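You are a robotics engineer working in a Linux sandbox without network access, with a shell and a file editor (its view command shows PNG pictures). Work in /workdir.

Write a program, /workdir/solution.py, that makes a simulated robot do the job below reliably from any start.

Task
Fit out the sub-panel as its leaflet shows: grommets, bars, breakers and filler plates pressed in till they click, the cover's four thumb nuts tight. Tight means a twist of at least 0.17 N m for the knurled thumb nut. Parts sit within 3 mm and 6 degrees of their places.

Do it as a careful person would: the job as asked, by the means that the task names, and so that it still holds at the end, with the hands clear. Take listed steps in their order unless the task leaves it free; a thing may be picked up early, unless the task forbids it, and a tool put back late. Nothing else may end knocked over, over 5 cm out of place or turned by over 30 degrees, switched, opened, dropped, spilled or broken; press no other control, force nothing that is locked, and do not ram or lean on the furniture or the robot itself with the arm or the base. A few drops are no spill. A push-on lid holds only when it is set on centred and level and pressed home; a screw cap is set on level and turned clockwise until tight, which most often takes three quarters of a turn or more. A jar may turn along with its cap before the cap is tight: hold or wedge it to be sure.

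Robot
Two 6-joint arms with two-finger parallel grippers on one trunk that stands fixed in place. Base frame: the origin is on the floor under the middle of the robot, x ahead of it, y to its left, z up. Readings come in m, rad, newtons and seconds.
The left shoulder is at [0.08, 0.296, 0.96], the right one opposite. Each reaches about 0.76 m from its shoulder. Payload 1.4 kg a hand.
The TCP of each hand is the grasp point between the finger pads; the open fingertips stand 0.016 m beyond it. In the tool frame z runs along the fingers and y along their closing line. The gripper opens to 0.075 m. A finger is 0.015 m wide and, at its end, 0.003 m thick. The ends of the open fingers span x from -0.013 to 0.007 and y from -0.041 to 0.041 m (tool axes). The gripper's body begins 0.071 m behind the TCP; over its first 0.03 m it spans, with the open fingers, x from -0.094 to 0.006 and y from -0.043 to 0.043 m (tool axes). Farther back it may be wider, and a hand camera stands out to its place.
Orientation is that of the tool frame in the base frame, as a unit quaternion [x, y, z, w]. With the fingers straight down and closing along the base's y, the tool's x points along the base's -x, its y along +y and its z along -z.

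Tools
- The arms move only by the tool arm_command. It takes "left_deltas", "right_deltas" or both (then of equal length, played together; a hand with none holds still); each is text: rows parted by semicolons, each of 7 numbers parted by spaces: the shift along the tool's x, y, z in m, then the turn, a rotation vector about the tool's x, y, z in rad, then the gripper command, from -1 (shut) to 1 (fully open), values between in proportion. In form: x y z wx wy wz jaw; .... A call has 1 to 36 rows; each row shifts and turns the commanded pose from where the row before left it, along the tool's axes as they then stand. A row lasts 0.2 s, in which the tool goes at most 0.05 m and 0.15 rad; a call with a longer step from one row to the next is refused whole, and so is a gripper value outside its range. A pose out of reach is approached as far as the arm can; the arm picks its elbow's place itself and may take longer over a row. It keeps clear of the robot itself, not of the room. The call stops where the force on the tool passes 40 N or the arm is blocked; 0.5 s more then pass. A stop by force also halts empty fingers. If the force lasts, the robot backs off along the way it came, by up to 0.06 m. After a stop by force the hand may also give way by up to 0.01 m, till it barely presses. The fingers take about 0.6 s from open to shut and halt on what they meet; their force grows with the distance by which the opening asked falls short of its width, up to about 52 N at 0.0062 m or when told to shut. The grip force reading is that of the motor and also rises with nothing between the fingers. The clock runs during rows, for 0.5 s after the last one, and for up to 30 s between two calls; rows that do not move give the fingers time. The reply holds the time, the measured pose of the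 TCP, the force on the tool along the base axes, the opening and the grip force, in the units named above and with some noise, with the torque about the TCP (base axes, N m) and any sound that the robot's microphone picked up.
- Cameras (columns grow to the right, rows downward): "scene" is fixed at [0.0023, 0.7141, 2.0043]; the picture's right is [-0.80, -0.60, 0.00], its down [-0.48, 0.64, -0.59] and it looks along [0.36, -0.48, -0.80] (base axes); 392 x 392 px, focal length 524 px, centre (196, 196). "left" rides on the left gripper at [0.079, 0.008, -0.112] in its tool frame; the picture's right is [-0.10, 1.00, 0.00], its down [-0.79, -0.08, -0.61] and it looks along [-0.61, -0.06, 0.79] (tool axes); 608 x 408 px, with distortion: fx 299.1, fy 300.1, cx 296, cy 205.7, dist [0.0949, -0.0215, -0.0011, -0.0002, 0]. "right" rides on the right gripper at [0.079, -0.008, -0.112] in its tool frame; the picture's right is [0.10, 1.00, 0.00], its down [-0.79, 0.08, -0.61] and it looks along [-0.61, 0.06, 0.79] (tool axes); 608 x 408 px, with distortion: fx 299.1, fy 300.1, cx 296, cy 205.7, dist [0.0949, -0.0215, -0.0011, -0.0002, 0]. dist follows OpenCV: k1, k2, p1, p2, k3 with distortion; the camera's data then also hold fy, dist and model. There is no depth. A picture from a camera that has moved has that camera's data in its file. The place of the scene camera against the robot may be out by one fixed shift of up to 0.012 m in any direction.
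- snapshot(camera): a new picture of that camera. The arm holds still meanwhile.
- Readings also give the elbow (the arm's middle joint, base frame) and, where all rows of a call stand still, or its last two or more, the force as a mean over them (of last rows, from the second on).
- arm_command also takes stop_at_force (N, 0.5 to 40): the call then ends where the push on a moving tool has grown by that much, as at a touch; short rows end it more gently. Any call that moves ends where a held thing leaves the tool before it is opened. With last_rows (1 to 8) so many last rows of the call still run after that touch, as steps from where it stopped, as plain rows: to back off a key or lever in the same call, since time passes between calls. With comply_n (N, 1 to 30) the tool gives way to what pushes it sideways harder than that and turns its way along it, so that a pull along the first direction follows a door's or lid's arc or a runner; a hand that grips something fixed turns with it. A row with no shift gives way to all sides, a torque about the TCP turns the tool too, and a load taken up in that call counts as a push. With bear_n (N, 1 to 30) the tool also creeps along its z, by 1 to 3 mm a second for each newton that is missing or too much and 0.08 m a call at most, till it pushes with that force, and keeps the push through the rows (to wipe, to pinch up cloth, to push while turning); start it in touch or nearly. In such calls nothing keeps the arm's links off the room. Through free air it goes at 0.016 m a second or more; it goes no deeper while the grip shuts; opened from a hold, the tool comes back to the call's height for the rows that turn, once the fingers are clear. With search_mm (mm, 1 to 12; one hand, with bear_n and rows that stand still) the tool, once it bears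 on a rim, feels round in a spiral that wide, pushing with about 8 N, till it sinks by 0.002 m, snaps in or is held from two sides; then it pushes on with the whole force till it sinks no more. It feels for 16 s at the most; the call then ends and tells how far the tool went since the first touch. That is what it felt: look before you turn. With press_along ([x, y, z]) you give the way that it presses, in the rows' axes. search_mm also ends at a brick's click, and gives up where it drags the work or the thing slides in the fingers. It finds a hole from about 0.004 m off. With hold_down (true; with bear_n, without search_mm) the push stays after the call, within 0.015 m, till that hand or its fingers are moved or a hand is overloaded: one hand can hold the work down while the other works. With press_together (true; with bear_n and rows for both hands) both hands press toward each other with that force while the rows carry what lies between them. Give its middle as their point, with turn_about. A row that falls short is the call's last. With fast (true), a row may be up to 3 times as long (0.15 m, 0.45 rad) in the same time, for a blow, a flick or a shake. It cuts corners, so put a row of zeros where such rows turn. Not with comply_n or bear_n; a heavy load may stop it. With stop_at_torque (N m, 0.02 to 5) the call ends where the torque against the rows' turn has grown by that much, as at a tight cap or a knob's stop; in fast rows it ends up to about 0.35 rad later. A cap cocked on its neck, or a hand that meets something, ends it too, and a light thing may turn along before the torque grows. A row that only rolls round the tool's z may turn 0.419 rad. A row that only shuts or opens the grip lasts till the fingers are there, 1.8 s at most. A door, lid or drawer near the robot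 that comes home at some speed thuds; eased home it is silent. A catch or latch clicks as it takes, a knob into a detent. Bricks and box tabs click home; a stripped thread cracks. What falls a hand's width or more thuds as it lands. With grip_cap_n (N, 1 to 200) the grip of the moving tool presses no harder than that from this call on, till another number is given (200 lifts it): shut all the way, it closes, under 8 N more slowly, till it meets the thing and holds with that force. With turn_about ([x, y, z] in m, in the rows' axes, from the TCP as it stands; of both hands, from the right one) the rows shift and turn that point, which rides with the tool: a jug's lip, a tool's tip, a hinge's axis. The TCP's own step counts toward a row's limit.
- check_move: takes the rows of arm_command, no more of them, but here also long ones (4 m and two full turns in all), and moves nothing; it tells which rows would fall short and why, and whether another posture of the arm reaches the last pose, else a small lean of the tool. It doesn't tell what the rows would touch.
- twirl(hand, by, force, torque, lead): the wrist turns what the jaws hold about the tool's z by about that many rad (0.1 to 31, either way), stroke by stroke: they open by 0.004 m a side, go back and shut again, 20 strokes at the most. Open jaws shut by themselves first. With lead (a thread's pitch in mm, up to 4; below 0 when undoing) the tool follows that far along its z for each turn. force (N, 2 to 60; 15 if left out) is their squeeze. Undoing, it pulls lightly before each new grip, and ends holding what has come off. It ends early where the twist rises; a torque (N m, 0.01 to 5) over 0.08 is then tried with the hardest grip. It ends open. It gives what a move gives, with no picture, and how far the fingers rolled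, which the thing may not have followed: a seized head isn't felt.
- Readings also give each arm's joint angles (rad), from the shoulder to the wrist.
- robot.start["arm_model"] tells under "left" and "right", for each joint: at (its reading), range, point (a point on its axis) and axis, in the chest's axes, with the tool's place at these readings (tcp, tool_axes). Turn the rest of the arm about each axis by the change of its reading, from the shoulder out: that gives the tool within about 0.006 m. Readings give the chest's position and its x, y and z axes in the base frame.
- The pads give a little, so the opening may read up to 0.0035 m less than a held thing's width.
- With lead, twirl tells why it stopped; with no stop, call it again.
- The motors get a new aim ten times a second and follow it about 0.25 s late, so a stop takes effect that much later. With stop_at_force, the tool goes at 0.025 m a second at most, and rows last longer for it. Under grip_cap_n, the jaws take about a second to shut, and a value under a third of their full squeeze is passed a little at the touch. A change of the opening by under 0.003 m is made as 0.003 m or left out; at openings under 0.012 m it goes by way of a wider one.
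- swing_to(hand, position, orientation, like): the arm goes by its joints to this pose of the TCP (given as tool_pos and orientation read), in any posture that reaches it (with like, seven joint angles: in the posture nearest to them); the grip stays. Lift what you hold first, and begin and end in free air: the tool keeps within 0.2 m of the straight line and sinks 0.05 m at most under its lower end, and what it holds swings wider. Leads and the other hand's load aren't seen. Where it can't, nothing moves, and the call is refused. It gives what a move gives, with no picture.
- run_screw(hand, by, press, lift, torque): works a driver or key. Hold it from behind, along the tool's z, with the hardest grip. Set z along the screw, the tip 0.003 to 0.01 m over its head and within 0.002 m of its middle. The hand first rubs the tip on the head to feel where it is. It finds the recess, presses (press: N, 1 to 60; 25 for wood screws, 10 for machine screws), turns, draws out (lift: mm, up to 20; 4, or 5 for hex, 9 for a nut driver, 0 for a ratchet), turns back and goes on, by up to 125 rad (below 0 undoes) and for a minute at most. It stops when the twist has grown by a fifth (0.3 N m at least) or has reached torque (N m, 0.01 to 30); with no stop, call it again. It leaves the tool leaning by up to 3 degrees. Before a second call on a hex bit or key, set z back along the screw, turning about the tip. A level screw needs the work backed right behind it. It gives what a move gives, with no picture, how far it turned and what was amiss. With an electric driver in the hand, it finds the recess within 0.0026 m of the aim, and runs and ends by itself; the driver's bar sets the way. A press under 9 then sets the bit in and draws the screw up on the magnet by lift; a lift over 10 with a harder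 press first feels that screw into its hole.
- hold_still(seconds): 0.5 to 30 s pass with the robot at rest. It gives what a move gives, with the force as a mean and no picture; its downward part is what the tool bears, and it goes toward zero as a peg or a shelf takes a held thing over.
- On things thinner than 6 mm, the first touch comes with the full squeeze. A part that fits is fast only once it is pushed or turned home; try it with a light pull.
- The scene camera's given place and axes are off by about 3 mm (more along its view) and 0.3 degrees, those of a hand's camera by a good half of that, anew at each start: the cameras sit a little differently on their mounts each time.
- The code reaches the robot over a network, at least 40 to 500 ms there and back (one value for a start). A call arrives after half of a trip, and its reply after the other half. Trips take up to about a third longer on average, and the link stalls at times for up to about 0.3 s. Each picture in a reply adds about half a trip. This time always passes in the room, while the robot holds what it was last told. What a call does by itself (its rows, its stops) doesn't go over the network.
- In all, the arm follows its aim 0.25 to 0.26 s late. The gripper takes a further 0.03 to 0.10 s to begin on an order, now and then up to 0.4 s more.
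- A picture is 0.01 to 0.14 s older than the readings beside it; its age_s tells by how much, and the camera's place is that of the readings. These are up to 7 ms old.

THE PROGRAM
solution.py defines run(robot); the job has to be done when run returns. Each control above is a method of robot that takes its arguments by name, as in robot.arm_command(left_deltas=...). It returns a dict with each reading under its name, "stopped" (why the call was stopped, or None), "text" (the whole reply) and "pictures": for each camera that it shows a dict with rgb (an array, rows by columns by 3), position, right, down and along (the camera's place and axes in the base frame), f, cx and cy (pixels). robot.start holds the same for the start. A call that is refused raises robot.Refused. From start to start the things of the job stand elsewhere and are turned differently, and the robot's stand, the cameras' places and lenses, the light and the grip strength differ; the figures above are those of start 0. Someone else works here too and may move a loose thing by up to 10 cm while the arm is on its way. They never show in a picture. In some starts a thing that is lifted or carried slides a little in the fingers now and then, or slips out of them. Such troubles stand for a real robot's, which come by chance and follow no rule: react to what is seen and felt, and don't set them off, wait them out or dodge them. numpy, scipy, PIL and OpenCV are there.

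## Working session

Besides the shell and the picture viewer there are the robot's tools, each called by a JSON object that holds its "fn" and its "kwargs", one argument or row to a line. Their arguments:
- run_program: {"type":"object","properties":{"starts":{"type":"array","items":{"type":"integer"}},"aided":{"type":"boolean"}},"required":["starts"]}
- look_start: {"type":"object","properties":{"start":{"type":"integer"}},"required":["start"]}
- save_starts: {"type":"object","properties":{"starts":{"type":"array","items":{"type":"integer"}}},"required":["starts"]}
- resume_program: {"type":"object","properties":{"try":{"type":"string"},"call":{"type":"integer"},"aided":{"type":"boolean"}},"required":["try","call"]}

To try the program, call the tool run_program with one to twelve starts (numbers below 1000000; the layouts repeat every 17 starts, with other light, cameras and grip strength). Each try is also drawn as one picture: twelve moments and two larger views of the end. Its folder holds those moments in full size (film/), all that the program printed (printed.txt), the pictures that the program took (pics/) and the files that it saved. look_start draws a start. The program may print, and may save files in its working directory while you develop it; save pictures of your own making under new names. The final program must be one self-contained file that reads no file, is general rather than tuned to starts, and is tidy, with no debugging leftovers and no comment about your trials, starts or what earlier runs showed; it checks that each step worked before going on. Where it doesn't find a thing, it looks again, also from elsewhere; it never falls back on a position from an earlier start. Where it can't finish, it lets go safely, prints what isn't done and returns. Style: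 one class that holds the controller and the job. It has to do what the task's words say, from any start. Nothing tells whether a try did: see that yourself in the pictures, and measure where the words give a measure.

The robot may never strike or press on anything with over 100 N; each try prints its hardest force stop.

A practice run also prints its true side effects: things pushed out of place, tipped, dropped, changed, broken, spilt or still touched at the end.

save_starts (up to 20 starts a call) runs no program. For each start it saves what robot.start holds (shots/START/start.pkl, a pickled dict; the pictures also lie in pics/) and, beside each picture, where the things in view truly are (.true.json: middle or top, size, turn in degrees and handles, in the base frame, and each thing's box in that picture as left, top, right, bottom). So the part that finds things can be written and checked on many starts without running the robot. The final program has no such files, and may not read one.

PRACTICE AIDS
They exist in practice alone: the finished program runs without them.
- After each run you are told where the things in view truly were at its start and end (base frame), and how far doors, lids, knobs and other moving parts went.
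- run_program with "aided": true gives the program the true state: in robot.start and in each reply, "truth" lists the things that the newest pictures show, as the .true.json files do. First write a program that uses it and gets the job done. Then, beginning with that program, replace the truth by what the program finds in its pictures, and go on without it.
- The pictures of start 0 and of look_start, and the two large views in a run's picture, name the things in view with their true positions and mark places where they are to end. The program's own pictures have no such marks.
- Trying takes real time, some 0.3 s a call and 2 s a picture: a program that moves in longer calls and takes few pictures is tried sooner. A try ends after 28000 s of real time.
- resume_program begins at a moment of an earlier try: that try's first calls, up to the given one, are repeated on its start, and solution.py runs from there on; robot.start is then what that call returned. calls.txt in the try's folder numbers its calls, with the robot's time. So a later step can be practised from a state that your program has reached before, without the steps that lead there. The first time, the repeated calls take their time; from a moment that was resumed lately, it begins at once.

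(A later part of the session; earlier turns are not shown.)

```bash
cd /workdir; cat src/g_find.py src/h_plan.py
```

```text
    # ------------------------------------------------------------ finding the parts

    def scene(self, without=None):
        return [(TABLE, frame((0, 0, TABLE_Z))), (PANEL, self.panel)] + [
            (part.kind.model, part.pose) for part in self.parts if part is not without]

    def around(self, view, pose, without=None):
        """What may hide or border a thing at this pose, in the camera's frame."""
        back, toward = inv(view.pose), pose[:3, 3] - view.pose[:3, 3]
        things = self.scene(without)
        offsets = np.array([put(T, model.corners.mean(0)) for model, T in things]) - view.pose[:3, 3]
        reach = np.array([norm(model.high - model.low) / 2 + 0.09 for model, _ in things])
        near = norm(np.cross(offsets, toward / norm(toward))) < reach
        return [(model, back @ T) for (model, T), keep in zip(things, near) if keep]

    @staticmethod
    def total_gain(views, dots, poses):
        total = np.zeros(len(poses))
        for view in views:
            P = put(inv(view.pose), poses[:, :3, 3])
            seen = np.flatnonzero((np.abs(pixels(view, P) - view.size / 2) < view.size / 2 + 40).all(1) & (norm(P) < 0.65))
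            for some in np.array_split(seen, len(seen) // 2000 + 1):
                gain, area = gains(view, dots, poses[some])
                total[some] += gain - area
        return total

    def seeds(self, views):
        """Places on the table where the pictures show something that is not yet accounted for."""
        spots = put(self.panel, np.c_[grid(np.arange(-0.6, 0.6, 0.007), np.arange(-0.28, 0.23, 0.007), [-0.008])])
        total, count = np.zeros(len(spots)), np.full(len(spots), 1e-3)
        for view in views:
            P = put(inv(view.pose), spots)
            u, v = (pixels(view, P) / COARSE + 0.5).clip(0, np.array(view.depth.shape[::-1]) - 1).astype(int).T
            weight = (P[:, Z] < view.depth[v, u] + 0.003) * (P[:, Z] > 0) * (norm(P) < 0.65) / norm(P) ** 4
            total, count = total + weight * view.gain[v, u].max(1), count + weight
        return spots[total / count > 1.0, :2]

    def refine(self, views, offer):
        """Climb from a rough pose on the table to the best gain near it."""
        kind, place = offer.kind, twist(offer.pose @ inv(offer.rest.pose))[[0, 1, 5]]
        steps = grid((0, -0.5, 0.5), (0, -0.5, 0.5), np.array([0, -1, 1]) / kind.radius if kind.turns else [0])
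        for span in (1, 1, 0.5, 0.5, 0.25):
            places = place + span * kind.step * steps
            gain = self.total_gain(views, offer.rest.dots, flat_poses(places, TABLE_Z) @ offer.rest.pose)
            place = places[gain.argmax()]
        offer.pose, offer.merit = flat_poses(place, TABLE_Z) @ offer.rest.pose, gain.max()

    def fit_lying(self, view, part, closely=False):
        """Fit a part that lies on something level to one view's edges."""
        prior, up = stiffness(0.005, 0.08 if part.kind.turns else 0.002, frame(part.kind.middle)), part.pose[Z, :3]
        prior += stiffness((1, 1, 0.002 if closely else 0.001), (0.005, 0.005, 9), frame(part.kind.middle) @ inv(part.pose * (1, 1, 1, 0) + np.diag((0, 0, 0, 1))))
        problem = view, part.kind.model, inv(view.pose) @ part.pose, self.around(view, part.pose, part), prior
        return seek(*problem) if closely else fit(*problem, (6, 3, 1.5))

    def recheck(self, view, part):
        """Set a lying part's pose as a close view shows it; gives how well they agree, or None if too little of it shows."""
        found = self.fit_lying(view, part)
        if found and found.score < 0.6:
            found = self.fit_lying(view, part, closely=True)
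        if not found or found.count < len(part.kind.model.marks) / 14:
            return None
        middle, shift = put(part.pose, part.kind.middle), view.pose @ found.T @ inv(part.pose)
        log(f'   recheck {part.kind.name} {found.score:.2f} {found.count}/{len(part.kind.model.marks)}', ((put(shift, middle) - middle) * 1000).round(1), (twist(shift)[3:] * 1000).round())  #dbg
        if found.score > 0.35:
            part.pose = frame(put(shift, middle)) @ about(Z, twist(shift)[5]) @ frame(-middle) @ part.pose
        return found.score

    def identify(self, view, part):
        """Tell by its colours whether a part is another of the same form or lies end for end; True if it was mistaken."""
        options = [(kind, part.pose @ about(Z, turn)) for kind in KINDS.values() for turn in (0, np.pi)[:1 + (kind.turns == 1)]
                   if np.allclose(kind.model.corners, part.kind.model.corners)]
        if len(options) == 1:
            return False
        view.suits, merits = rate_paints(view), []
        for kind, pose in options:
            explain(view, self.scene(part)[2:] + [(kind.model, pose)])
            merits.append(np.take_along_axis(view.suits, view.paint[..., None], 2)[view.depth > 0].sum())
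        known = next(i for i, (kind, _) in enumerate(options) if kind is part.kind)
        merits = np.array(merits) - merits[known]
        log('   identify', part.kind.name, merits.round())  #dbg
        if merits.max() > 40:
            part.kind, part.pose = options[merits.argmax()]
        return merits.max() > 40

    def loose(self):
        return [part for part in self.parts if not part.fitted and not any(part is hand.held for hand in self.hands)]

    def forget(self, part):
        log('FORGET', part.kind.name, put(part.pose, part.kind.middle).round(3))  #dbg
        self.parts = [other for other in self.parts if other is not part]

    def review(self, view, target):
        """Check a part and its neighbours against a new view; True if they lie as was thought."""
        same = True
        for part in self.loose():
            if gaps([(part.kind.model, part.pose)], put(target.pose, target.kind.few[:, :3]), 0.07).min() < 0.06:
                score = self.recheck(view, part)
                if score is not None and score < 0.3 or part is target and not score:
                    self.forget(part)
                    same = False
        return same

    def sharpen(self, views, part):
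        """Set a lying part's pose from the edges in the nearest views; gives how well they agree with it."""
        middle, found = put(part.pose, part.kind.middle), []
        for view in sorted(views, key=lambda view: norm(view.pose[:3, 3] - middle)):
            f = self.fit_lying(view, part) if len(found) < 3 else None
            if f and f.count > len(part.kind.model.marks) / 14:
                if f.score < 0.25 and not found:
                    return f.score
                shift = view.pose @ f.T @ inv(part.pose)
                found.append([*(put(shift, middle) - middle)[:2], twist(shift)[5], f.score, f.count / f.T[Z, 3] ** 4])
        if not found:
            return 0
        found = np.array(found)
        x, y, yaw = np.average(found[:, :3], 0, found[:, 4] * found[:, 3] ** 4 + 1e-9)
        part.pose = frame(middle + (x, y, 0)) @ about(Z, yaw) @ frame(-middle) @ part.pose
        return np.average(found[:, 3], 0, found[:, 4])

    def find_parts(self, views):
        """Add the parts that are not yet known. The best offer is checked ever more closely till it is taken or dropped."""
        for view in views:
            view.suits = rate_paints(self.locate(view))
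            explain(view, self.scene())
        for family in FAMILIES:
            seeds = self.seeds(views)
            offers = [offer for kind in family if self.missing(kind) and len(seeds) for offer in self.offers(views, kind, seeds)]
            patience = 60 * sum(self.missing(kind) for kind in family)
            while offers and patience:
                patience -= 1
                best = offers.pop(np.argmax([offer.merit for offer in offers]))
                if best.stage == 0:
                    self.refine(views, best)
                elif best.stage == 1:
                    best.score = self.sharpen(views, best)
                    best.merit = self.total_gain(views, best.rest.dots, best.pose[None])[0] * min(1, best.score / 0.62) ** 2
                else:
                    log('found', best.kind.name, put(best.pose, best.kind.middle).round(3), f'{best.score:.2f} {best.merit:.0f}')  #dbg
                    self.parts.append(best)
                    for view in views:
                        explain(view, [(best.kind.model, best.pose)], afresh=False)
                    offers = [offer for offer in offers if self.missing(offer.kind) and not overlap(offer, best)]
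                    continue
                best.stage += 1
                twin = any(o.kind is best.kind and o.stage >= best.stage and norm(twist(inv(o.pose) @ best.pose) * (1, 1, 1, 0.03, 0.03, 0.03)) < 0.003 for o in offers)
                if best.merit > 0 and best.score > 0.35 and not twin and not any(overlap(best, part) for part in self.parts):
                    offers.append(best)

    def missing(self, kind):
        return max(0, kind.count - sum(part.kind is kind for part in self.parts))

    def offers(self, views, kind, seeds):
        """Rough poses of a kind of part that suit the pictures better than those next to them."""
        yaws = np.arange(0, 2 * np.pi / kind.turns, min(0.35, 2 * kind.step / kind.radius)) if kind.turns else np.zeros(1)
        seeds = np.unique(np.round(seeds / kind.step), axis=0) * kind.step
        places = np.c_[np.repeat(seeds, len(yaws), 0), np.tile(yaws, len(seeds))]
        found = []
        for rest in kind.rests:
            poses = flat_poses(places, TABLE_Z) @ rest.pose
            gain = np.zeros(len(poses))
            likely = self.total_gain(views, rest.key, poses) > 0 if len(rest.key) else gain == 0
            gain[likely] = self.total_gain(views, rest.few, poses[likely])
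            while gain.max() > 0:
                i = gain.argmax()
                found.append(NS(kind=kind, rest=rest, pose=poses[i], merit=gain[i], stage=0, score=1, fitted=False))
                same_way = np.cos((places[:, 2] - places[i, 2]) * kind.turns) > 0.7
                gain[(norm(places[:, :2] - places[i, :2]) < 2.5 * kind.step) & same_way] = 0
        return found

    # ------------------------------------------------------------ planning how to hold a part

    def other(self, hand):
        return self.hands[hand is self.hands[0]]

    def obstacles(self, without=None):
        return self.scene(without) + self.bounds + [(TRUNK, np.eye(4))]

    def ease(self, hand, poses, grips, things=None, spare=0.01):
        """From 0 to 1 for each pose of a part and each grip: how well the hand gets there from above."""
        tools = poses[:, None] @ grips.tool
        score = np.min([slack(hand.arm, self.joints(hand, lifted(tools, h))) for h in (0, 0.05)], 0)
        score = np.sqrt((score / 0.35).clip(0, 1))
        if things is not None:
            score *= (0.6 - 0.4 * tools[..., Z, Z]) * (tools[..., Z, Z] < -0.4)
            i, k = np.nonzero(score)
            room = hand_room(things, lifted(tools[i, k], 0.003), np.minimum(grips.width[k] + spare, FULL_OPENING))
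            room = np.minimum(room, self.wrist_room(hand, self.joints(hand, tools[i, k])))
            score[i, k] *= ((room - 0.0015) / 0.004).clip(0, 1)
        return score

    def stages(self, part, rest):
        """Free places on the table where a part can be laid thus to be taken anew, each with its yaws."""
        things, kind = self.scene(part)[1:], part.kind
        spots = grid(np.arange(0.2, 0.75, 0.02), np.arange(-0.55, 0.55, 0.02), [TABLE_Z + 0.005])
        inside = -(spots[:, :2] @ self.area[:, :2].T + self.area[:, 2]).max(1)
        free = np.minimum(gaps(things, spots, 0.15), 3 * inside + 0.02)
        free -= 0.012 + (kind.model.high - kind.model.low)[:2].min() / 2
        free, places = free.clip(0, 0.04) / (0.2 + norm(spots[:, :2] - (0.35, 0))), []
        while len(places) < 12 and free.any():
            spot = spots[free.argmax()]
            free[norm(spots - spot) < 0.08] = 0
            poses = flat_poses(grid([spot[X]], [spot[Y]], np.radians(np.arange(0, 360, 15))), TABLE_Z) @ rest.pose
            corners = put(poses, kind.model.corners)[..., :2]
            fits = (corners @ self.area[:, :2].T + self.area[:, 2]).max((1, 2)) < 0.02
            poses = poses[fits & (gaps(things, put(poses, kind.few[:, :3])).min(1) > 0.012)]
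            places += [poses] * (len(poses) > 0)
        return places

    def meetings(self, hand, grips):
        """How well a hand can hold a part by each grip at each of the poses for handing over."""
        tools = MEETINGS[:, None] @ grips.tool
        high = (put(tools, WRIST.corners).min(-2)[..., [X, Z]] > (0.15, TABLE_Z + 0.13)).all(-1)
        return self.ease(hand, MEETINGS, grips) * high * (tools[..., Y, Z] * hand.side < 0.1)

    @staticmethod
    def apart(first, second):
        """From 0 to 1 for each pair of grips: how much room two hands on one part leave each other."""
        room = np.zeros((len(first.tool), len(second.tool)))
        for i, (tool, width) in enumerate(zip(first.tool, first.width)):
            k = np.flatnonzero(second.tool[:, :3, Z] @ tool[:3, Z] < 0.3)
            things = hand_shapes(width, tool)[:2] + hand_shapes(width + 0.012, tool)
            room[i, k] = hand_room(things, second.tool[k], np.minimum(second.width[k] + 0.012, FULL_OPENING))
        return ((room - 0.002) / 0.006).clip(0, 1)

    def prospects(self, hand, part, grips, task, depth, memo):
        """For each grip: how well the part gets from there to its seat with so many changes of grip, and the next step."""
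        things, full = self.obstacles(part), grips_of(part.kind.name)
        seats = self.panel @ task.seat @ spins(part.kind)
        score = np.zeros((len(seats), len(grips.tool)))
        score[:, grips.seats] = self.ease(hand, seats, subset(grips, grips.seats), things, 0.006)
        value, steps = score.max(0), [NS(how='seat', pose=seats[i]) for i in score.argmax(0)]
        if not depth:
            return value, steps
        onward = {}
        for each in self.hands:
            if (each.name, depth) not in memo:
                memo[each.name, depth] = self.prospects(each, part, full, task, depth - 1, memo)[0] * full.worth
            useful = np.argsort(-memo[each.name, depth])[:min(80, np.count_nonzero(memo[each.name, depth]))]
            onward[each.name] = subset(full, useful), memo[each.name, depth][useful]

        def offer(scores, step):
            for k in np.flatnonzero(scores > value):
                value[k], steps[k] = scores[k], step(k)

        takes, worth = onward[self.other(hand).name]
        if part.kind.radius > 0.035 and len(worth):
            mine, its = self.meetings(hand, grips), self.meetings(self.other(hand), takes)
            both = np.array([(column[:, None] * its).max(0) for column in mine.T])
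            pairs = 0.6 * both * self.apart(grips, takes) * worth
            offer(pairs.max(1), lambda k: NS(how='hand over', grip=subset(takes, pairs[k].argmax()),
                                             pose=MEETINGS[(mine[:, k] * its[:, pairs[k].argmax()]).argmax()]))
        if 'stages' not in memo:
            memo['stages'] = self.stages(part, part.kind.rests[0])
        for poses in memo['stages'] if value.max() < 0.4 else ():
            after = np.max([(self.ease(each, poses, onward[each.name][0], things) * onward[each.name][1]).max(1, initial=0)
                            for each in self.hands], 0)
            if after.any():
                best = np.argsort(-after)[:np.count_nonzero(after)]
                poses, after = (poses[best], after[best, None]) if part.kind.turns else (poses, after.max())
                score = 0.5 * self.ease(hand, poses, grips, things) * after
                offer(score.max(0), lambda k: NS(how='stand', pose=poses[score[:, k].argmax()]))
        return value, steps

    def best_pick(self, part, task, depth):
        """The hand and grip to take a part with, and how well the whole way to its seat promises to go."""
        grips, poses, best, memo = grips_of(part.kind.name), part.pose @ spins(part.kind), NS(value=0), {}
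        for hand in self.hands:
            score = self.ease(hand, poses, grips, self.obstacles(part)) * grips.worth
            able = np.flatnonzero(score.any(0))
            if len(able):
                value, steps = self.prospects(hand, part, subset(grips, able), task, depth, memo)
                value *= score.max(0)[able] * self.random.uniform(0.7 ** self.mishaps, 1, len(able))
                k = value.argmax()
                if value[k] > best.value:
                    best = NS(value=value[k], hand=hand, part=part, grip=subset(grips, able[k]), step=steps[k],
                              ease=score.max(0)[able[k]] / grips.worth[able[k]],
                              pose=poses[score[:, able[k]].argmax()])
        return best
```

```bash
cd /workdir; cat src/i_act.py
```

```text
    # ------------------------------------------------------------ looking

    def survey(self):
        """Look over the table with both hands, calibrate the arms on the panel and find the parts."""
        views = []
        for hand in self.hands:
            self.fit_mount(self.view_of(hand, self.robot.start['pictures'][hand.name]))
        for hand in self.hands:
            hand.jaw = -1
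            self.move(hand, [self.home(hand)])
        for hand in self.hands:
            for heading, reach, height, lean in SURVEY:
                heading = np.radians(heading) * hand.side
                at = 0.06 + reach * np.cos(heading), 0.3 * hand.side + reach * np.sin(heading), height
                self.move(hand, [self.joints(hand, aimed(at, heading, np.radians(lean)))])
                views.append(self.snapshot(hand))
            self.move(hand, [self.home(hand)])
        for view in views:
            found = self.spot_panel(view)
            if found:
                self.panel = view.pose @ found.T
                self.sight_panel(view, found)
        self.calibrate()
        self.sightings = []
        for view in views:
            self.check_panel(self.locate(view))
        self.calibrate()
        self.find_parts(views)
        for _ in range(2):
            if any(map(self.missing, KINDS.values())):
                self.search(4, views=views)
        self.area = ConvexHull(np.vstack([put(T, model.corners)[:, :2] for model, T in self.scene()[1:]])).equations

    def check_panel(self, view):
        back = inv(view.pose)
        others = [(model, back @ T) for model, T in self.scene()[2:]]
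        found = fit(view, PANEL, back @ self.panel, others)
        if found and found.score > 0.45 and found.count > 250:
            self.sight_panel(view, found)
        return found

    def look(self, hand, tag=''):
        """A new picture; where it shows the panel, it adds to the calibration."""
        self.carry()
        view, count = self.snapshot(hand), len(self.sightings)
        found = self.check_panel(view)
        if len(self.sightings) > count:
            off = twist(inv(self.panel) @ view.pose @ found.T)  #dbg
            self.calibrate()
            self.locate(view)
            self.carry()
            log(f'   panel {found.score:.2f} {found.count}', (off * 1000).round(1), (twist(inv(self.panel) @ view.pose @ found.T) * 1000).round(1))  #dbg
        keep(self, view, tag)  #dbg
        return view

    def vantages(self, hand, spot, distances):
        """Clear postures that have a spot in the free half of the picture, and the camera's pose at each."""
        toward = np.arctan2(*(spot - hand.arm.links[0])[[Y, X]])
        heading, lean, roll, ahead = grid(toward + np.radians([-60, -30, 0, 30, 60]), np.radians([-20, 0, 18, 36, 54, 72]),
                                          np.radians([-100, -50, 0, 50, 100]), distances).T
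        tools = aimed(spot, heading, lean, roll) @ frame(np.outer(ahead, (0.25, 0, -1)) - (0.045, 0, 0))
        postures = self.joints(hand, tools)
        high = put(tools, np.vstack([WRIST.corners, PAD]))[..., Z].min(1) > TABLE_Z + 0.1
        postures = postures[high & (slack(hand.arm, postures) > 0.15)]
        postures = postures[self.room_along(hand, postures) > 0.012] if len(postures) else postures
        return postures, self.tool(hand, postures) @ self.camera_mount(hand)

    def in_sight(self, camera, spots, without=None):
        """Which of these spots a camera at this pose would see."""
        back = inv(camera)
        P = put(back, spots)
        rays = P / np.maximum(P[:, 2:], 1e-3)
        framed = (np.abs(rays[:, :2]) < (0.85, 0.58)).all(1) & ((rays[:, Y] < -0.17) | (np.abs(rays[:, X]) > 0.25 + 0.6 * rays[:, Y]))
        framed[framed] = cast([(model, back @ T) for model, T in self.scene(without)[1:]], rays[framed]).depth > P[framed, Z] - 0.003
        return framed

    def search(self, count, near=None, views=None):
        """Look for the parts that are not known, about a spot or all over, wherever the given views show the least."""
        log('SEARCH', count, near, [k.name for k in KINDS.values() if self.missing(k)])  #dbg
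        spots = put(self.panel, grid(np.arange(-0.54, 0.55, 0.02), np.arange(-0.24, 0.21, 0.02), [-0.012]))
        reach = np.min([norm((spots - hand.arm.links[0])[:, :2]) for hand in self.hands], 0)
        spots = spots[(gaps(self.scene()[1:], spots) > 0.008) & (reach < 0.76) & (spots[:, X] > 0.18)]
        need = np.ones(len(spots)) if near is None else np.exp(-(norm((spots - near)[:, :2]) / 0.12) ** 2)
        views = [] if views is None else views

        def shown(camera, spots):
            return self.in_sight(camera, spots) * (0.28 / norm(spots - camera[:3, 3])).clip(0, 0.9) ** 2

        for view in views:
            need *= 1 - shown(view.pose, spots)
        for _ in range(count):
            spot = spots[self.random.choice(len(spots), p=need ** 4 / (need ** 4).sum())]
            some = spots[self.random.choice(len(spots), 150, p=need ** 2 / (need ** 2).sum())]
            options = [(hand, *option) for hand in self.hands if not hand.held
                       for option in zip(*self.vantages(hand, spot, (0.14, 0.22, 0.3)))]
            options = [options[i] for i in self.random.permutation(len(options))[:60]]
            if options:
                hand, posture, _ = max(options, key=lambda option: shown(option[2], some).sum())
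                self.rest(self.other(hand))
                hand.jaw = -1
                self.travel(hand, posture)
                views.append(self.look(hand, 'search'))
                need *= 1 - shown(views[-1].pose, spots)
            need *= 1 - 0.5 * (norm(spots - spot) < 0.04)
        self.find_parts(views)

    def carry(self):
        for hand in self.hands:
            if hand.held:
                hand.held.pose = self.tool(hand) @ inv(hand.grip.tool)

    def fit_held(self, view, hand):
        """See how a part sits in the fingers; it can only have slid and turned between the pads."""
        part, mount, best = hand.held, self.camera_mount(hand), None
        others = hand_shapes(hand.width, inv(mount), PALM) + self.around(view, part.pose, part)
        for shift, turn in ((0.003, 0.07), (0.007, 0.25)):
            prior = stiffness((shift, 0.0004, shift), (0.01, turn, 0.01), hand.grip.tool @ frame(PAD))
            found = seek(view, part.kind.model, inv(hand.grip.tool @ mount), others, prior)
            if found:  #dbg
                log(f'   held {found.score:.2f} {found.count}', (twist(inv(hand.grip.tool @ frame(PAD)) @ inv(mount @ found.T) @ frame(PAD)) * 1000).round(1))  #dbg
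            if found and found.score > (best.score + 0.08 if best else 0.3):
                best = found
            if best and best.score > 0.5:
                break
        if best:
            hand.grip.tool = inv(mount @ best.T)
            self.carry()
        return bool(best)

    # ------------------------------------------------------------ taking, handing over and standing a part

    def close_on(self, hand, part, grip):
        self.set_jaw(hand, 0, grip_cap_n=200)
        log(f'   closed {hand.width * 1000:.1f} of {grip.width * 1000:.1f}', self.reading[hand.name + '_grip_force'])  #dbg
        if not -0.004 < hand.width - grip.width < 0.003:
            return False
        hand.held, hand.grip = part, NS(**vars(grip))
        return True

    def check_hold(self, hand):
        if hand.held and hand.width < hand.grip.width - 0.006:
            self.forget(hand.held)
            hand.held, self.lost = None, self.tool(hand)[:3, 3]
            raise Setback('the part has left the fingers')

    def let_go(self, hand, spare):
        self.carry()
        hand.held = None
        self.set_jaw(hand, hand.grip.width + spare)

    def pick(self, plan):
        """Check a part by eye and take it, unless it turns out to lie otherwise than was planned for."""
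        hand, part, grip = plan.hand, plan.part, plan.grip
        part.pose, hand.jaw = plan.pose, min(1, 2 * (grip.width + 0.01) / FULL_OPENING - 1)
        self.rest(self.other(hand))
        tools = part.pose @ grip.tool @ frame(np.outer((0.06, 0.04, 0.02, 0), -UP))
        postures = self.joints(hand, lifted(tools, (TABLE_Z + 0.105 - tools[:, Z, 3]).clip(0.02 * np.arange(4), 0.1)))
        self.travel(hand, postures[np.minimum(slack(hand.arm, postures) / 10, self.room_along(hand, postures)).clip(-1, 0.012).argmax()])
        view, spot = self.look(hand, 'pick'), put(part.pose, part.kind.middle)
        if not self.review(view, part):
            return self.search(2, spot, [view])
        if self.identify(view, part) or self.ease(hand, part.pose[None], subset(grip, None), self.obstacles(part)) < 0.5 * plan.ease:
            return
        T = part.pose @ grip.tool
        above = lifted(T, put(part.pose, part.kind.model.corners)[:, Z].max() + 0.011 - put(T, PAD)[Z])
        self.travel(hand, self.joints(hand, lifted(above, 0.015)))
        self.slide(hand, above)
        self.settle(hand, above, 0.0015)
        self.slide(hand, T)
        self.settle(hand, T, 0.0013, tries=4)
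        if not self.close_on(hand, part, grip):
            self.set_jaw(hand, grip.width + 0.01)
            self.slide(hand, lifted(T, 0.05))
            self.forget(part)
            self.lost = spot
            raise Setback('the fingers missed the part')
        self.slide(hand, lifted(T, 0.05))
        self.fit_held(self.look(hand, 'held'), hand)

    def hand_over(self, hand, step):
        taker, part, grip = self.other(hand), hand.held, step.grip
        self.rest(taker)
        self.travel(hand, self.joints(hand, step.pose @ hand.grip.tool))
        self.carry()
        taker.jaw, back = min(1, 2 * (grip.width + 0.012) / FULL_OPENING - 1), frame((0, 0, -0.05))
        self.travel(taker, self.joints(taker, part.pose @ grip.tool @ back))
        view = self.look(taker, 'offer')
        others = hand_shapes(hand.width, inv(view.pose) @ self.tool(hand), PALM)
        found = seek(view, part.kind.model, inv(view.pose) @ part.pose, others, stiffness(0.003, 0.025, frame(part.kind.middle)))
        log(f'   offered {found.score:.2f} {found.count}', (twist(inv(part.pose) @ view.pose @ found.T) * 1000).round(1))  #dbg
        T = (view.pose @ found.T if found and found.score > 0.3 else part.pose) @ grip.tool
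        near = T @ frame((0, 0, -0.02))
        self.slide(taker, near)
        self.settle(taker, near, 0.0015)
        self.slide(taker, T)
        self.settle(taker, T, 0.0012, tries=5)
        if not self.close_on(taker, part, grip):
            self.set_jaw(taker, grip.width + 0.012)
            self.slide(taker, T @ back)
            return False
        self.let_go(hand, 0.012)
        self.slide(hand, self.tool(hand) @ frame((0, 0, -0.06)))
        self.rest(hand)
        return self.fit_held(self.look(taker, 'taken'), taker)

    def stand(self, hand, step):
        T = step.pose @ hand.grip.tool
        self.rest(self.other(hand))
        self.travel(hand, self.joints(hand, lifted(T, 0.05)))
        self.slide(hand, lifted(T, 0.005))
        self.settle(hand, lifted(T, 0.005), 0.002)
        self.slide(hand, lifted(T, -0.003), 0.004, free=False)
        part = hand.held
        self.let_go(hand, 0.01)
        part.pose = frame((put(part.pose, part.kind.middle) - put(step.pose, part.kind.middle)) * (1, 1, 0)) @ step.pose
        self.slide(hand, lifted(T, 0.05))
        self.recheck(self.look(hand, 'stood'), part)

    def put_down(self, hand):
        """Lay the held part on any free place, or else let it go close over the table's front."""
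        part = hand.held
        poses = np.concatenate([np.zeros((0, 4, 4))] + [poses for rest in part.kind.rests for poses in self.stages(part, rest)])
        score = self.ease(hand, poses, subset(hand.grip, None), self.obstacles(part))
        if not score.any():
            raise Setback('there is no place to lay the part')
        self.stand(hand, NS(pose=poses[score.argmax()]))

    def holder(self):
        return next((hand for hand in self.hands if hand.held), None)

    def choose(self, task):
        """The best way to pick up a part for a task, with as few changes of grip as will do; None if there is none."""
        parts, plan = [part for part in self.loose() if part.kind is task.kind], NS(value=0)
        for depth in range(3):
            plan = max([plan] + [self.best_pick(part, task, depth) for part in parts], key=lambda plan: plan.value)
            if plan.value > 0.3 * 0.4 ** depth:
                break
        if plan.value: log(f'pick {task.kind.name} {plan.hand.name} depth {depth} value {plan.value:.2f} then {plan.step.how}', put(plan.pose, task.kind.middle).round(3))  #dbg
        return plan if plan.value else None

    def bring(self, task):
        """Get a part for a task into a hand, held so that it can be seated; gives the hand and the seat."""
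        for _ in range(10):
            hand = self.holder()
            if hand is None:
                plan = self.choose(task)
                if plan is None:
                    raise NoWay(f'no {task.kind.name} within reach')
                self.pick(plan)
                continue
            memo = {}
            for depth in range(3):
                (value,), (step,) = self.prospects(hand, hand.held, subset(hand.grip, None), task, depth, memo)
                if value > 0.2 * 0.4 ** depth:
                    break
            log(f'{step.how} {hand.name} depth {depth} value {value:.2f}')  #dbg
            if not value:
                self.put_down(hand)
            elif step.how == 'seat':
                return hand, inv(self.panel) @ step.pose
            else:
                self.hand_over(hand, step) if step.how == 'hand over' else self.stand(hand, step)
        raise Setback('the part was not brought to its seat')
```

```bash
cd /workdir; cat src/j_seat.py src/k_run.py; cat tools/full.py tools/x3.py tools/dbg.py
```

```text
    # ------------------------------------------------------------ seating a part

    def seen_pose(self, view, thing, pose, at, spread):
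        """Where a view shows a fixed thing (None: the panel), judged at one place on it."""
        back = inv(view.pose)
        others = [(model, back @ T) for model, T in self.scene(thing)[1 if thing else 2:]]
        found = fit(view, thing.kind.model if thing else PANEL, back @ pose, others, stiffness(spread, 0.004, at), (5, 3, 2, 1.5))
        if found: log(f'   local {found.score:.2f} {found.count}', (twist(inv(pose @ at) @ view.pose @ found.T @ at) * 1000).round(1))  #dbg
        return view.pose @ found.T if found and found.score > 0.45 and found.count > 80 else pose

    def sight_seat(self, hand, seat):
        """Look at the held part and at its seat (given on the panel); gives the tool's pose that would seat it."""
        view = self.look(hand, 'hover')
        if not self.fit_held(view, hand):
            raise Setback('the part does not show in the fingers')
        panel = self.seen_pose(view, None, self.panel, seat, 0.001)
        for cover in self.parts if hand.held.kind.name == 'filler plate' else ():
            if cover.kind.name == 'cover':
                at = inv(cover.pose) @ self.panel @ seat
                shift = put(inv(panel) @ self.seen_pose(view, cover, cover.pose, at, 0.0015), at[:3, 3]) - seat[:3, 3]
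                seat = frame(shift * (0.3, 1, 0)) @ seat
        return panel @ seat @ hand.grip.tool

    def hover(self, hand, seat):
        """Bring the held part as near over its seat as it can go untouched; gives the tool's pose that would seat it."""
        part, heights, sides = hand.held, np.arange(0.11, 0.011, -0.002), np.outer((0, 0.003, -0.003), self.panel[:3, X])
        poses = lifted(frame(sides)[:, None] @ self.panel @ seat, heights)
        room = gaps(self.scene(part)[1:], put(poses, part.kind.skin)).min(-1)
        clear = np.cumprod(room > 0.004, 1).sum(1)
        side = np.argmax(clear + (3, 0, 0))
        high, low = heights[clear[0] - 1] + 0.003, heights[clear[side] - 1]
        self.rest(self.other(hand))
        self.travel(hand, self.joints(hand, lifted(self.panel @ seat @ hand.grip.tool, high + 0.02)))
        for step in range(2):
            T = self.sight_seat(hand, seat)
            for height in (high, low)[:1 + step * bool(side)]:
                goal = lifted(frame(sides[side]) @ T, height)
                self.slide(hand, goal)
                self.settle(hand, goal, 0.001, self.foot(hand))
        return T

    @staticmethod
    def foot(hand):
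        return inv(hand.grip.tool)[:3, 3]

    def lower(self, hand, T):
        """Let the held part down over its place till a light push sinks it no more; gives its height."""
        point = self.foot(hand)
        lowest, stalls = self.miss(hand, T, point)[Z], 0
        trace = []  #dbg
        while stalls < 3 and lowest > -0.006:
            if stalls < 2:
                self.correct(hand, lifted(T, self.miss(hand, T, point)[Z] - 0.003 - 0.001 * stalls), point, 0, False)
            else:
                self.press(hand, T, np.outer((1, 2, 2), -UP), point)
            height = self.miss(hand, T, point)[Z]
            lowest, stalls = (height, 0) if height < lowest - 0.001 else (lowest, stalls + 1)
            trace.append(' '.join(map(str, (self.panel[:3, :3].T @ self.miss(hand, T, point) * 1000).round(1))) + ' |')  #dbg
        log('   down', len(trace), *trace[-2:])  #dbg
        return self.miss(hand, T, point)[Z]

    def wiggle(self, hand, T, sway):
        """Rub the held part round over its seat under a light load, so that it drops in where it is caught on a rim."""
        angle, size = np.arange(34) * 0.55, np.r_[np.linspace(0.25, 1, 30), 0.75, 0.5, 0.25, 0] * sway
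        self.press(hand, T, np.c_[size * np.cos(angle), size * np.sin(angle), np.full(34, -2.0)], self.foot(hand))
        log('   wiggled', (self.panel[:3, :3].T @ self.miss(hand, T, self.foot(hand)) * 1000).round(1))  #dbg
        return self.miss(hand, T, self.foot(hand))[Z]

    def enter(self, hand, seat, depth, sway):
        """Feel the held part into its seat; yields the tool's pose each time that it sinks to within a depth of it."""
        T = self.hover(hand, seat)
        for count, nudge in enumerate(NUDGES):
            if count:
                self.slide(hand, lifted(self.tool(hand), 0.008))
                T = self.sight_seat(hand, seat)
            aim = frame(self.panel[:3, :2] @ nudge) @ T
            self.settle(hand, lifted(aim, self.miss(hand, T, self.foot(hand))[Z]), 0.001, self.foot(hand), 5, 0.003)
            height = self.lower(hand, aim)
            for _ in range(3):
                if sway and height > -0.0005:
                    before, height = height, self.wiggle(hand, aim, sway)
                    if height < depth or height > before - 0.0015:
                        break
                    height = self.lower(hand, aim)
            miss = self.miss(hand, T, self.foot(hand))
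            if height < depth and norm(miss[:2]) < 0.005:
                yield frame(miss * (1, 1, 0)) @ T

    def leave(self, hand, pose, spare):
        part = hand.held
        self.let_go(hand, spare)
        part.pose, part.fitted = pose, True
        self.withdraw(hand)
        return part

    def push_home(self, hand, seat):
        """Press the held part into its seat, ever harder till it clicks."""
        self.clicked, ramp = False, np.r_[np.linspace(0.1, 1, 10), 1, 1, 1, np.linspace(0.85, 0, 7)]
        for hardest, T in zip((25, 30, 36), self.enter(hand, seat, 0.003, SWAY)):
            for force in np.linspace(14, hardest, 3):
                try:
                    self.press(hand, T, np.outer(force * ramp, -UP), self.foot(hand))
                except Setback:
                    self.check_hold(hand)
                    self.regain(hand)
                log(f'   thrust {force:.0f}', (self.panel[:3, :3].T @ self.miss(hand, T, self.foot(hand)) * 1000).round(1), np.degrees(twist(inv(self.panel @ seat) @ self.tool(hand) @ inv(hand.grip.tool))[3:]).round(1), self.clicked)  #dbg
                if self.clicked:
                    self.leave(hand, self.panel @ seat, 0.005)
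                    return True
        return False

    def lay_cover(self, hand, seat):
        for _ in self.enter(hand, seat, 0.004, SWAY):
            cover = self.leave(hand, self.panel @ seat, 0.012)
            self.recheck(self.look(hand, 'laid'), cover)
            return True
        return False

    def start_nut(self, hand, seat):
        for _ in self.enter(hand, seat, 0.011, 0):
            self.leave(hand, self.panel @ seat, 0.012).turns = 0
            return True
        return False

    # ------------------------------------------------------------ winding a nut down

    def best_arc(self, nut):
        """The hand, and its poses in steps of 3 degrees clockwise, that turn a nut the farthest in one stroke."""
        grips, best = grips_of(nut.kind.name), NS(value=0)
        tools = lifted((nut.pose @ about(Z, np.radians(np.arange(0, -720, -3))))[:, None] @ grips.tool, 0.001)
        for hand in self.hands:
            postures = self.joints(hand, tools[:120])
            free = slack(hand.arm, postures) > 0.08
            free[free] = np.minimum(hand_room(self.obstacles(nut), tools[:120][free], np.full(free.sum(), 0.038)),
                                    self.wrist_room(hand, postures[free])) > 0.0015
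            run = np.zeros(len(grips.tool), int)
            for i, row in enumerate(np.vstack([free, free])):
                run = (run + 1) * row
                value = np.minimum(run, 80) * grips.worth * -tools[0, :, Z, Z]
                k = value.argmax()
                if value[k] > best.value:
                    best = NS(value=value[k], hand=hand, tools=tools[i + 1 - min(run[k], 80):i + 1, k], grip=subset(grips, k))
        if best.value < 3:
            raise Setback('no hand can turn the nut')
        return best

    def grip_nut(self, hand, T, point, squeeze):
        self.settle(hand, T, 0.0012, point, tries=5)
        self.set_jaw(hand, 0, grip_cap_n=squeeze)
        log(f'   nut gripped {hand.width * 1000:.1f}')  #dbg
        if abs(hand.width - 0.023) > 0.003:
            raise Setback('the nut is not between the fingers')

    def tighten(self, hand, tools):
        """Twist in small steps; gives the greatest twist, as both the wrist's lag and the reading show it."""
        most, trace = 0, []
        for T in tools[1:12]:
            self.move(hand, [self.joints(hand, T)], free=False)
            lag = (hand.aim - hand.q - hand.bias - STICTION)[5] * SPRINGS[5] / -T[Z, Z]
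            most = max(most, min(lag, hand.moment[Z]))
            trace.append(f'{lag:.2f}/{hand.moment[Z]:.2f}')  #dbg
            if most > TIGHT:
                break
        log('   tighten', *trace)  #dbg
        return most

    def wind(self, nut):
        """Turn a nut down its stud stroke by stroke, till it takes the full twist."""
        arc = self.best_arc(nut)
        hand, point, limit, snug, tight = arc.hand, inv(arc.grip.tool)[:3, 3], max(9, nut.turns + 3), False, False
        log(f'   arc {hand.name} {len(arc.tools) * 3} lean {np.degrees(np.arccos(-arc.tools[0, Z, Z])):.0f}')  #dbg
        self.rest(self.other(hand))
        hand.jaw = 2 * 0.038 / FULL_OPENING - 1
        self.travel(hand, self.joints(hand, lifted(arc.tools[0], 0.04)))
        at = inv(self.panel) @ nut.pose
        tools = frame(put(self.seen_pose(self.look(hand, 'nut'), None, self.panel, at, 0.001), at[:3, 3]) - nut.pose[:3, 3]) @ arc.tools
        self.settle(hand, lifted(tools[0], 0.02), 0.002, point)
        self.slide(hand, tools[0])
        while nut.turns < limit:
            self.grip_nut(hand, tools[0], point, 35 if nut.turns < 5 and not snug else 200)
            if snug:
                tight, snug = self.tighten(hand, tools) > TIGHT, False
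            else:
                try:
                    self.move(hand, self.joints(hand, tools[1:]), free=False, stop_at_torque=0.22 if nut.turns > 5 else 0.35)
                    snug = nut.turns > 7
                except Setback:
                    snug = True
                log(f'   stroke {nut.turns:.1f}', hand.moment, ((hand.aim - hand.q) * 1000).round(), (self.miss(hand, tools[0], point) * 1000).round(1))  #dbg
            done = norm(twist(inv(tools) @ self.tool(hand))[:, 3:]).argmin()
            nut.turns += (done + 1) / 120
            self.set_jaw(hand, 0.038, grip_cap_n=200)
            if hand.astray:
                self.regain(hand)
            if tight:
                break
            self.move(hand, self.joints(hand, tools[done::-1]))
        self.slide(hand, lifted(self.tool(hand), 0.05))
        log(f'   wound {nut.turns:.1f}', tight)  #dbg
        return tight

    # ------------------------------------------------------------ the job

    def recover(self):
        """After a setback: get the hands free and under control, and look for what was lost."""
        for hand in self.hands:
            try:
                self.check_hold(hand)
            except Setback:
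                pass
            if hand.astray:
                self.regain(hand, 0.01)
        if all(hand.held for hand in self.hands):
            self.let_go(self.hands[0], 0.012)
            self.slide(self.hands[0], self.tool(self.hands[0]) @ frame((0, 0, -0.06)))
        if self.lost is not None:
            spot, self.lost = self.lost, None
            self.search(3, spot)

    def step(self, task):
        """One try at a step of the leaflet; True if it is done."""
        nut = next((part for part in self.parts if part.fitted and norm((part.pose - self.panel @ task.seat)[:3, 3]) < 0.005), None)
        if task.kind.name == 'thumb nut' and nut:
            return self.wind(nut)
        hand, seat = self.bring(task)
        checkpoint(self, 'brought')  #dbg
        if task.kind.name == 'thumb nut':
            return self.start_nut(hand, seat) and self.step(task)
        return self.lay_cover(hand, seat) if task.kind.name == 'cover' else self.push_home(hand, seat)

    def do(self, task):
        """Try a step of the leaflet in ever more different ways; True if it is done."""
        trouble = None
        for self.mishaps in range(7):
            try:
                if self.mishaps:
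                    self.recover()
                if isinstance(trouble, NoWay):
                    if self.mishaps > 1:
                        self.parts = [part for part in self.parts if part.fitted]
                    self.search(8 if self.mishaps == 1 else 12)
                if self.holder() and self.mishaps in (2, 5):
                    self.put_down(self.holder())
                trouble = None
                if self.step(task):
                    return True
                log('FAILED', task.place)  #dbg
            except (Setback, self.robot.Refused) as setback:
                log('SETBACK', task.place, setback)  #dbg
                trouble = setback
        return False
import traceback
def trial(robot,tasks,J=None):
    if J is None: J=Job(Recorder(robot)); J.survey()
    bad=[]
    for i in tasks:
        tk=LEAFLET[i]
        checkpoint(J,'task %d'%i)
        t=_time.process_time(); ok=J.do(tk); log('RESULT',i,tk.kind.name,tk.place,ok,'tries',J.mishaps+1,'cpu %.0f'%(_time.process_time()-t))
        if not ok:
            bad.append(i)
            if len(bad)>1 or i==12: break
            try:
                J.recover()
                if J.holder(): J.put_down(J.holder())
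            except Setback: break
    for h in J.hands: J.rest(h)
    checkpoint(J,'end'); print('undone',bad)
def run(robot): trial(robot,range(19))
import traceback
def trial(robot,tasks,J=None):
    if J is None: J=Job(Recorder(robot)); J.survey()
    bad=[]
    for i in tasks:
        tk=LEAFLET[i]
        checkpoint(J,'task %d'%i)
        t=_time.process_time(); ok=J.do(tk); log('RESULT',i,tk.kind.name,tk.place,ok,'tries',J.mishaps+1,'cpu %.0f'%(_time.process_time()-t))
        if not ok:
            bad.append(i)
            if len(bad)>1 or i==12: break
            try:
                J.recover()
                if J.holder(): J.put_down(J.holder())
            except Setback: break
    for h in J.hands: J.rest(h)
    checkpoint(J,'end'); print('undone',bad)
import pickle as _pickle, time as _time
np.set_printoptions(suppress=True,linewidth=200)
_out=None; _rec=None; _n=[0,0.0]
def log(*a):
    global _out
    _out=_out or open('log.txt','w'); print('[%d %.0f]'%tuple(_n),*a,file=_out,flush=True)
class Recorder:
    def __init__(s,robot):
        s.r=robot; s.Refused=robot.Refused; s.start=robot.start; s.f=open('rec.pkl','wb'); s.keep('start',{},robot.start)
    def keep(s,name,k,r):
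        _pickle.dump((name,k,{a:({c:{x:y for x,y in p.items() if x!='rgb'} for c,p in b.items()} if a=='pictures' else b) for a,b in r.items()}),s.f); s.f.flush()
        _n[1]=r.get('time',_n[1])
    def __getattr__(s,name):
        def call(**k):
            r=getattr(s.r,name)(**k); _n[0]+=1; s.keep(name,k,r); return r
        return call
_views=[]
def keep(J,view,tag):
    name=lambda p:p.kind.name
    _pickle.dump(dict(call=_n[0],tag=tag,hand=view.hand.name,pose=view.pose,f=view.f,centre=view.centre,rgb=cv2.imencode('.png',view.rgb)[1],valid=np.packbits(view.valid),whole=np.packbits(view.whole),panel=J.panel,
        parts=[(name(p),p.pose) for p in J.parts],mount=J.camera_mount(view.hand),hands=[(h.name,J.tool(h),h.width,[i for i,p in enumerate(J.parts) if p is h.held]) for h in J.hands]),open('views.pkl','ab'))
    log('   view',len(_views),tag); _views.append(0)
import io as _io, base64 as _b64, zlib as _zlib
def _statics():
    out={}
    for n,k in KINDS.items():
        out['k'+n]=k
        for i,r in enumerate(k.rests): out['r%d'%i+n]=r
    for i,t in enumerate(LEAFLET): out['t%d'%i]=t
    return out
def checkpoint(J,tag=''):
    ids={id(v):k for k,v in _statics().items()}
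    class P(_pickle.Pickler):
        def persistent_id(s,o): return ids.get(id(o))
    b=_io.BytesIO(); P(b).dump({k:v for k,v in vars(J).items() if k not in('robot','reading','views')})
    open(f'state_{_n[0]}.txt','w').write(_b64.b64encode(_zlib.compress(b.getvalue())).decode()); log('CHECKPOINT',_n[0],tag)
def restore(robot,blob,n=0):
    S=_statics()
    class U(_pickle.Unpickler):
        def persistent_load(s,k): return S[k]
    J=Job.__new__(Job); vars(J).update(U(_io.BytesIO(_zlib.decompress(_b64.b64decode(blob)))).load()); J.robot=robot; J.reading=robot.start if robot else None; J.views=[]; _n[0]=n
    return J
```

```bash
cd /workdir; cat tools/res.py tools/build.py tools/ed.py tools/dev.py; cat tools/seg; cat tools/stats.py; cat tools/show.py
```

```text
# res.py RUN CALL FILE : build solution.py that restores the checkpoint and then runs FILE's go(robot,J)
import sys,glob,subprocess
run,call,f=sys.argv[1:4]
blob=open(glob.glob(f'/workdir/runs/{run}*/state_{call}.txt')[0]).read()
open('/tmp/x.py','w').write(open('/workdir/tools/x3.py').read()+'\n'+open(f).read()+f'\nBLOB="{blob}"\ndef run(robot):\n    J=restore(Recorder(robot),BLOB,{call}); go(robot,J)\n')
subprocess.run(['python3','/workdir/tools/build.py','/tmp/x.py'])
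import glob,sys,re
src=''.join(open(f).read() for f in sorted(glob.glob('/workdir/src/[a-y]_*.py')))
if __name__=='__main__':
    tail=open(sys.argv[1]).read() if len(sys.argv)>1 else ''
    open('/workdir/solution.py','w').write(src+'\n'+open('/workdir/tools/dbg.py').read()+'\n'+tail)
import glob
def path(k): return glob.glob(f'/workdir/src/{k}_*.py')[0]
def sub(k,a,b,n=1):
    f=path(k); s=open(f).read(); assert a in s,(f,a); open(f,'w').write(s.replace(a,b,n))
def cut(k,a,b,new):
    f=path(k); s=open(f).read(); i=s.index(a); j=s.index(b,i+1) if b else len(s); open(f,'w').write(s[:i]+new+s[j:])
import pickle, glob, sys, time
import build,os
open('/tmp/all.py','w').write(build.src); exec(compile(build.src,'/tmp/all.py','exec'))
np.set_printoptions(suppress=True,linewidth=200)
def log(*a):
    if os.environ.get('V'): print(*a)
def draw(v, items, scale=2, crop=None, gamma=1):
    im = cv2.resize((255*(v.rgb/255.)**gamma).astype(np.uint8), None, fx=scale, fy=scale, interpolation=cv2.INTER_CUBIC)
    for uv, col in items:
        for p in uv: cv2.circle(im, tuple(int(x) for x in np.round(((p + 0.5) * scale - 0.5) * 8)), 6, col, -1, cv2.LINE_AA, 3)
    if crop is not None: 
        c=[int(max(0,x)*scale) for x in crop]; im = im[c[1]:c[3], c[0]:c[2]]
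    return np.ascontiguousarray(cv2.rotate(im, cv2.ROTATE_180)[..., ::-1])
def sheet(ims,cols,out='/tmp/m.png',labels=None):
    H=max(i.shape[0] for i in ims);W=max(i.shape[1] for i in ims)
    ims=[cv2.copyMakeBorder(i,0,H-i.shape[0],0,W-i.shape[1],0) for i in ims]
    for i,l in zip(ims,labels or []): cv2.putText(i,str(l),(3,13),0,0.42,(0,255,255),1)
    while len(ims)%cols: ims.append(np.zeros_like(ims[0]))
    cv2.imwrite(out,np.vstack([np.hstack(ims[i:i+cols]) for i in range(0,len(ims),cols)]))
def tcp(last,h): return frame(last[h+'_tool_pos'],Rotation.from_quat(last[h+'_orientation']).as_rotvec())
def records(run,pics=False):
    out=[]; f=open(f'/workdir/runs/{run}/rec.pkl','rb')
    while True:
        try: out.append(pickle.load(f))
        except (EOFError,pickle.UnpicklingError): break
    if pics:
        files={c:sorted(glob.glob(f'/workdir/runs/{run}/pics/*_{c}.png'),key=lambda f:int(f.split('/')[-1].split('_')[0])) for c in('left','right','scene')}
        for i,r in enumerate(out):
            for c,p in r[2].get('pictures',{}).items():
                p['file']=files[c].pop(0)
                if pics==True or i==0: load(p)
    return out
def load(p):
    if 'rgb' not in p: p['rgb']=cv2.imread(p['file'])[...,::-1]
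    return p
def topmap(J,hi=(),k=420):
    im=np.full((int(0.62*k),int(1.3*k),3),(150,180,200),np.uint8); px=lambda P:np.c_[(0.62-P[:,1])*k,(0.8-P[:,0])*k]
    for m,T in J.scene()[1:]:
        for s in sorted(m.solids,key=lambda s:put(T,s.pts)[:,2].max()):
            cv2.fillConvexPoly(im,cv2.convexHull((px(put(T,s.pts))*8).astype(np.int32)),list(PAINTS.values())[s.paint][::-1],cv2.LINE_AA,3)
    for P in hi: cv2.circle(im,tuple(px(P[None])[0].astype(int)),5,(255,0,255),-1)
    for h in J.hands: cv2.circle(im,tuple(px(np.array([[0.06,0.3*h.side]]))[0].astype(int)),int(0.67*k),(0,0,0),1)
    return im
def keep(*a): pass
def checkpoint(*a): pass
def kept(run):
    out=[]; f=open(glob.glob(f'/workdir/runs/{run}*/views.pkl')[0],'rb')
    while True:
        try: out.append(NS(**pickle.load(f)))
        except (EOFError,pickle.UnpicklingError): return out
def opened(v):
    if v.rgb.ndim<3:
        v.rgb=cv2.imdecode(v.rgb,1); H,W=v.rgb.shape[:2]; v.size=np.array([W,H]); v.log=np.log(cv2.GaussianBlur(v.rgb.astype(np.float32),(0,0),0.8)+20)
        v.valid,v.whole=[np.unpackbits(a)[:H*W].reshape(H,W)>0 for a in(v.valid,v.whole)]
    return v
def overlay(v,scale=1,crop=None,gamma=0.7,marks=True):
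    opened(v); b=inv(v.pose); things=[(PANEL,b@v.panel)]+[(KINDS[n].model,b@T) for n,T in v.parts]; hs=[x for n,T,w,_ in v.hands for x in hand_shapes(w,b@T,PALM)]
    items=[(outline(v,m,T,[t for t in things if t[1] is not T]+hs).uv[::2 if scale<2 else 1],(0,255,0) if m is PANEL else (255,0,255)) for m,T in things] if marks else []
    return draw(v,items,scale,crop,gamma)
def state(run,call):
    G=globals()
    if 'restore' not in G:
        s=open('/workdir/tools/dbg.py').read(); exec(s[s.index('import io as _io'):].replace('def checkpoint','def _cp'),G); G['_pickle']=pickle; G['_n']=[0,0]
    return restore(None,open(glob.glob(f'/workdir/runs/{run}*/state_{call}.txt')[0]).read())
def states(run): return sorted(int(f.split('_')[-1][:-4]) for f in glob.glob(f'/workdir/runs/{run}*/state_*.txt'))
#!/bin/bash
# seg RUN from to [exclude]
awk -v a=$2 -v b=$3 '{n=substr($1,2)+0} n>=a && n<=b' /workdir/runs/$1*/log.txt | grep -v "${4:-zzzz}" | sed 's/^\[\([0-9]*\) [0-9]*\]/\1/' | tr -s ' ' | sed 's/\[ /[/g; s/ \]/]/g' | cut -c1-${W:-150}
import sys,glob,re
for f in sorted(glob.glob(f'/workdir/runs/{sys.argv[1]}*/log.txt'),key=lambda f:int(f.split('start')[1].split('/')[0])):
    out=[];downs=0;force='';extra=''
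    for l in open(f):
        if ' down ' in l and '|' in l: downs+=1
        m=re.search(r'thrust (\d+) .* True',l)
        if m: force=m.group(1)
        if re.search(r'\] hand over',l): extra+='h'
        if re.search(r'\] stand',l): extra+='s'
        if 'SETBACK' in l: extra+='D' if 'left the' in l else 'm' if 'missed' in l else 'n' if 'within reach' in l else '!'
        if 'FAILED' in l: extra+='F'
        if 'FORGET' in l and 0: extra+='f'
        m=re.search(r'wound ([\d.]+)',l)
        if m: force='t'+m.group(1)
        m=re.search(r'\[\d+ (\d+)\] RESULT (\d+).*(True|False)',l)
        if m: out.append(f"{m.group(2)}:{extra}{downs}{'/'+force if force else ''}{'' if m.group(3)=='True' else 'XX'}"); downs=0;force=extra=''; t=m.group(1)
    print(f.split('/')[-2][4:],*out,'|',extra,t if out else '')
# show.py run '[view numbers]' scale cols [crop half-size w,h] [marks]
from dev import *
V=kept(sys.argv[1]); idx=eval(sys.argv[2]); sc=float(sys.argv[3]); w,h=eval(sys.argv[5])[:2] if len(sys.argv)>5 else (304,204); c=(eval(sys.argv[5])+(0,0))[2:4] if len(sys.argv)>5 else (0,0)
idx=[i for i,v in enumerate(V) if v.tag in idx.split(',')] if isinstance(idx,str) else list(idx)
sheet([overlay(V[i],sc,(304-c[0]-w,204-c[1]-h,304-c[0]+w,204-c[1]+h),marks=len(sys.argv)<7) for i in idx],int(sys.argv[4]),labels=[f'{i} {V[i].tag}' for i in idx])
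```

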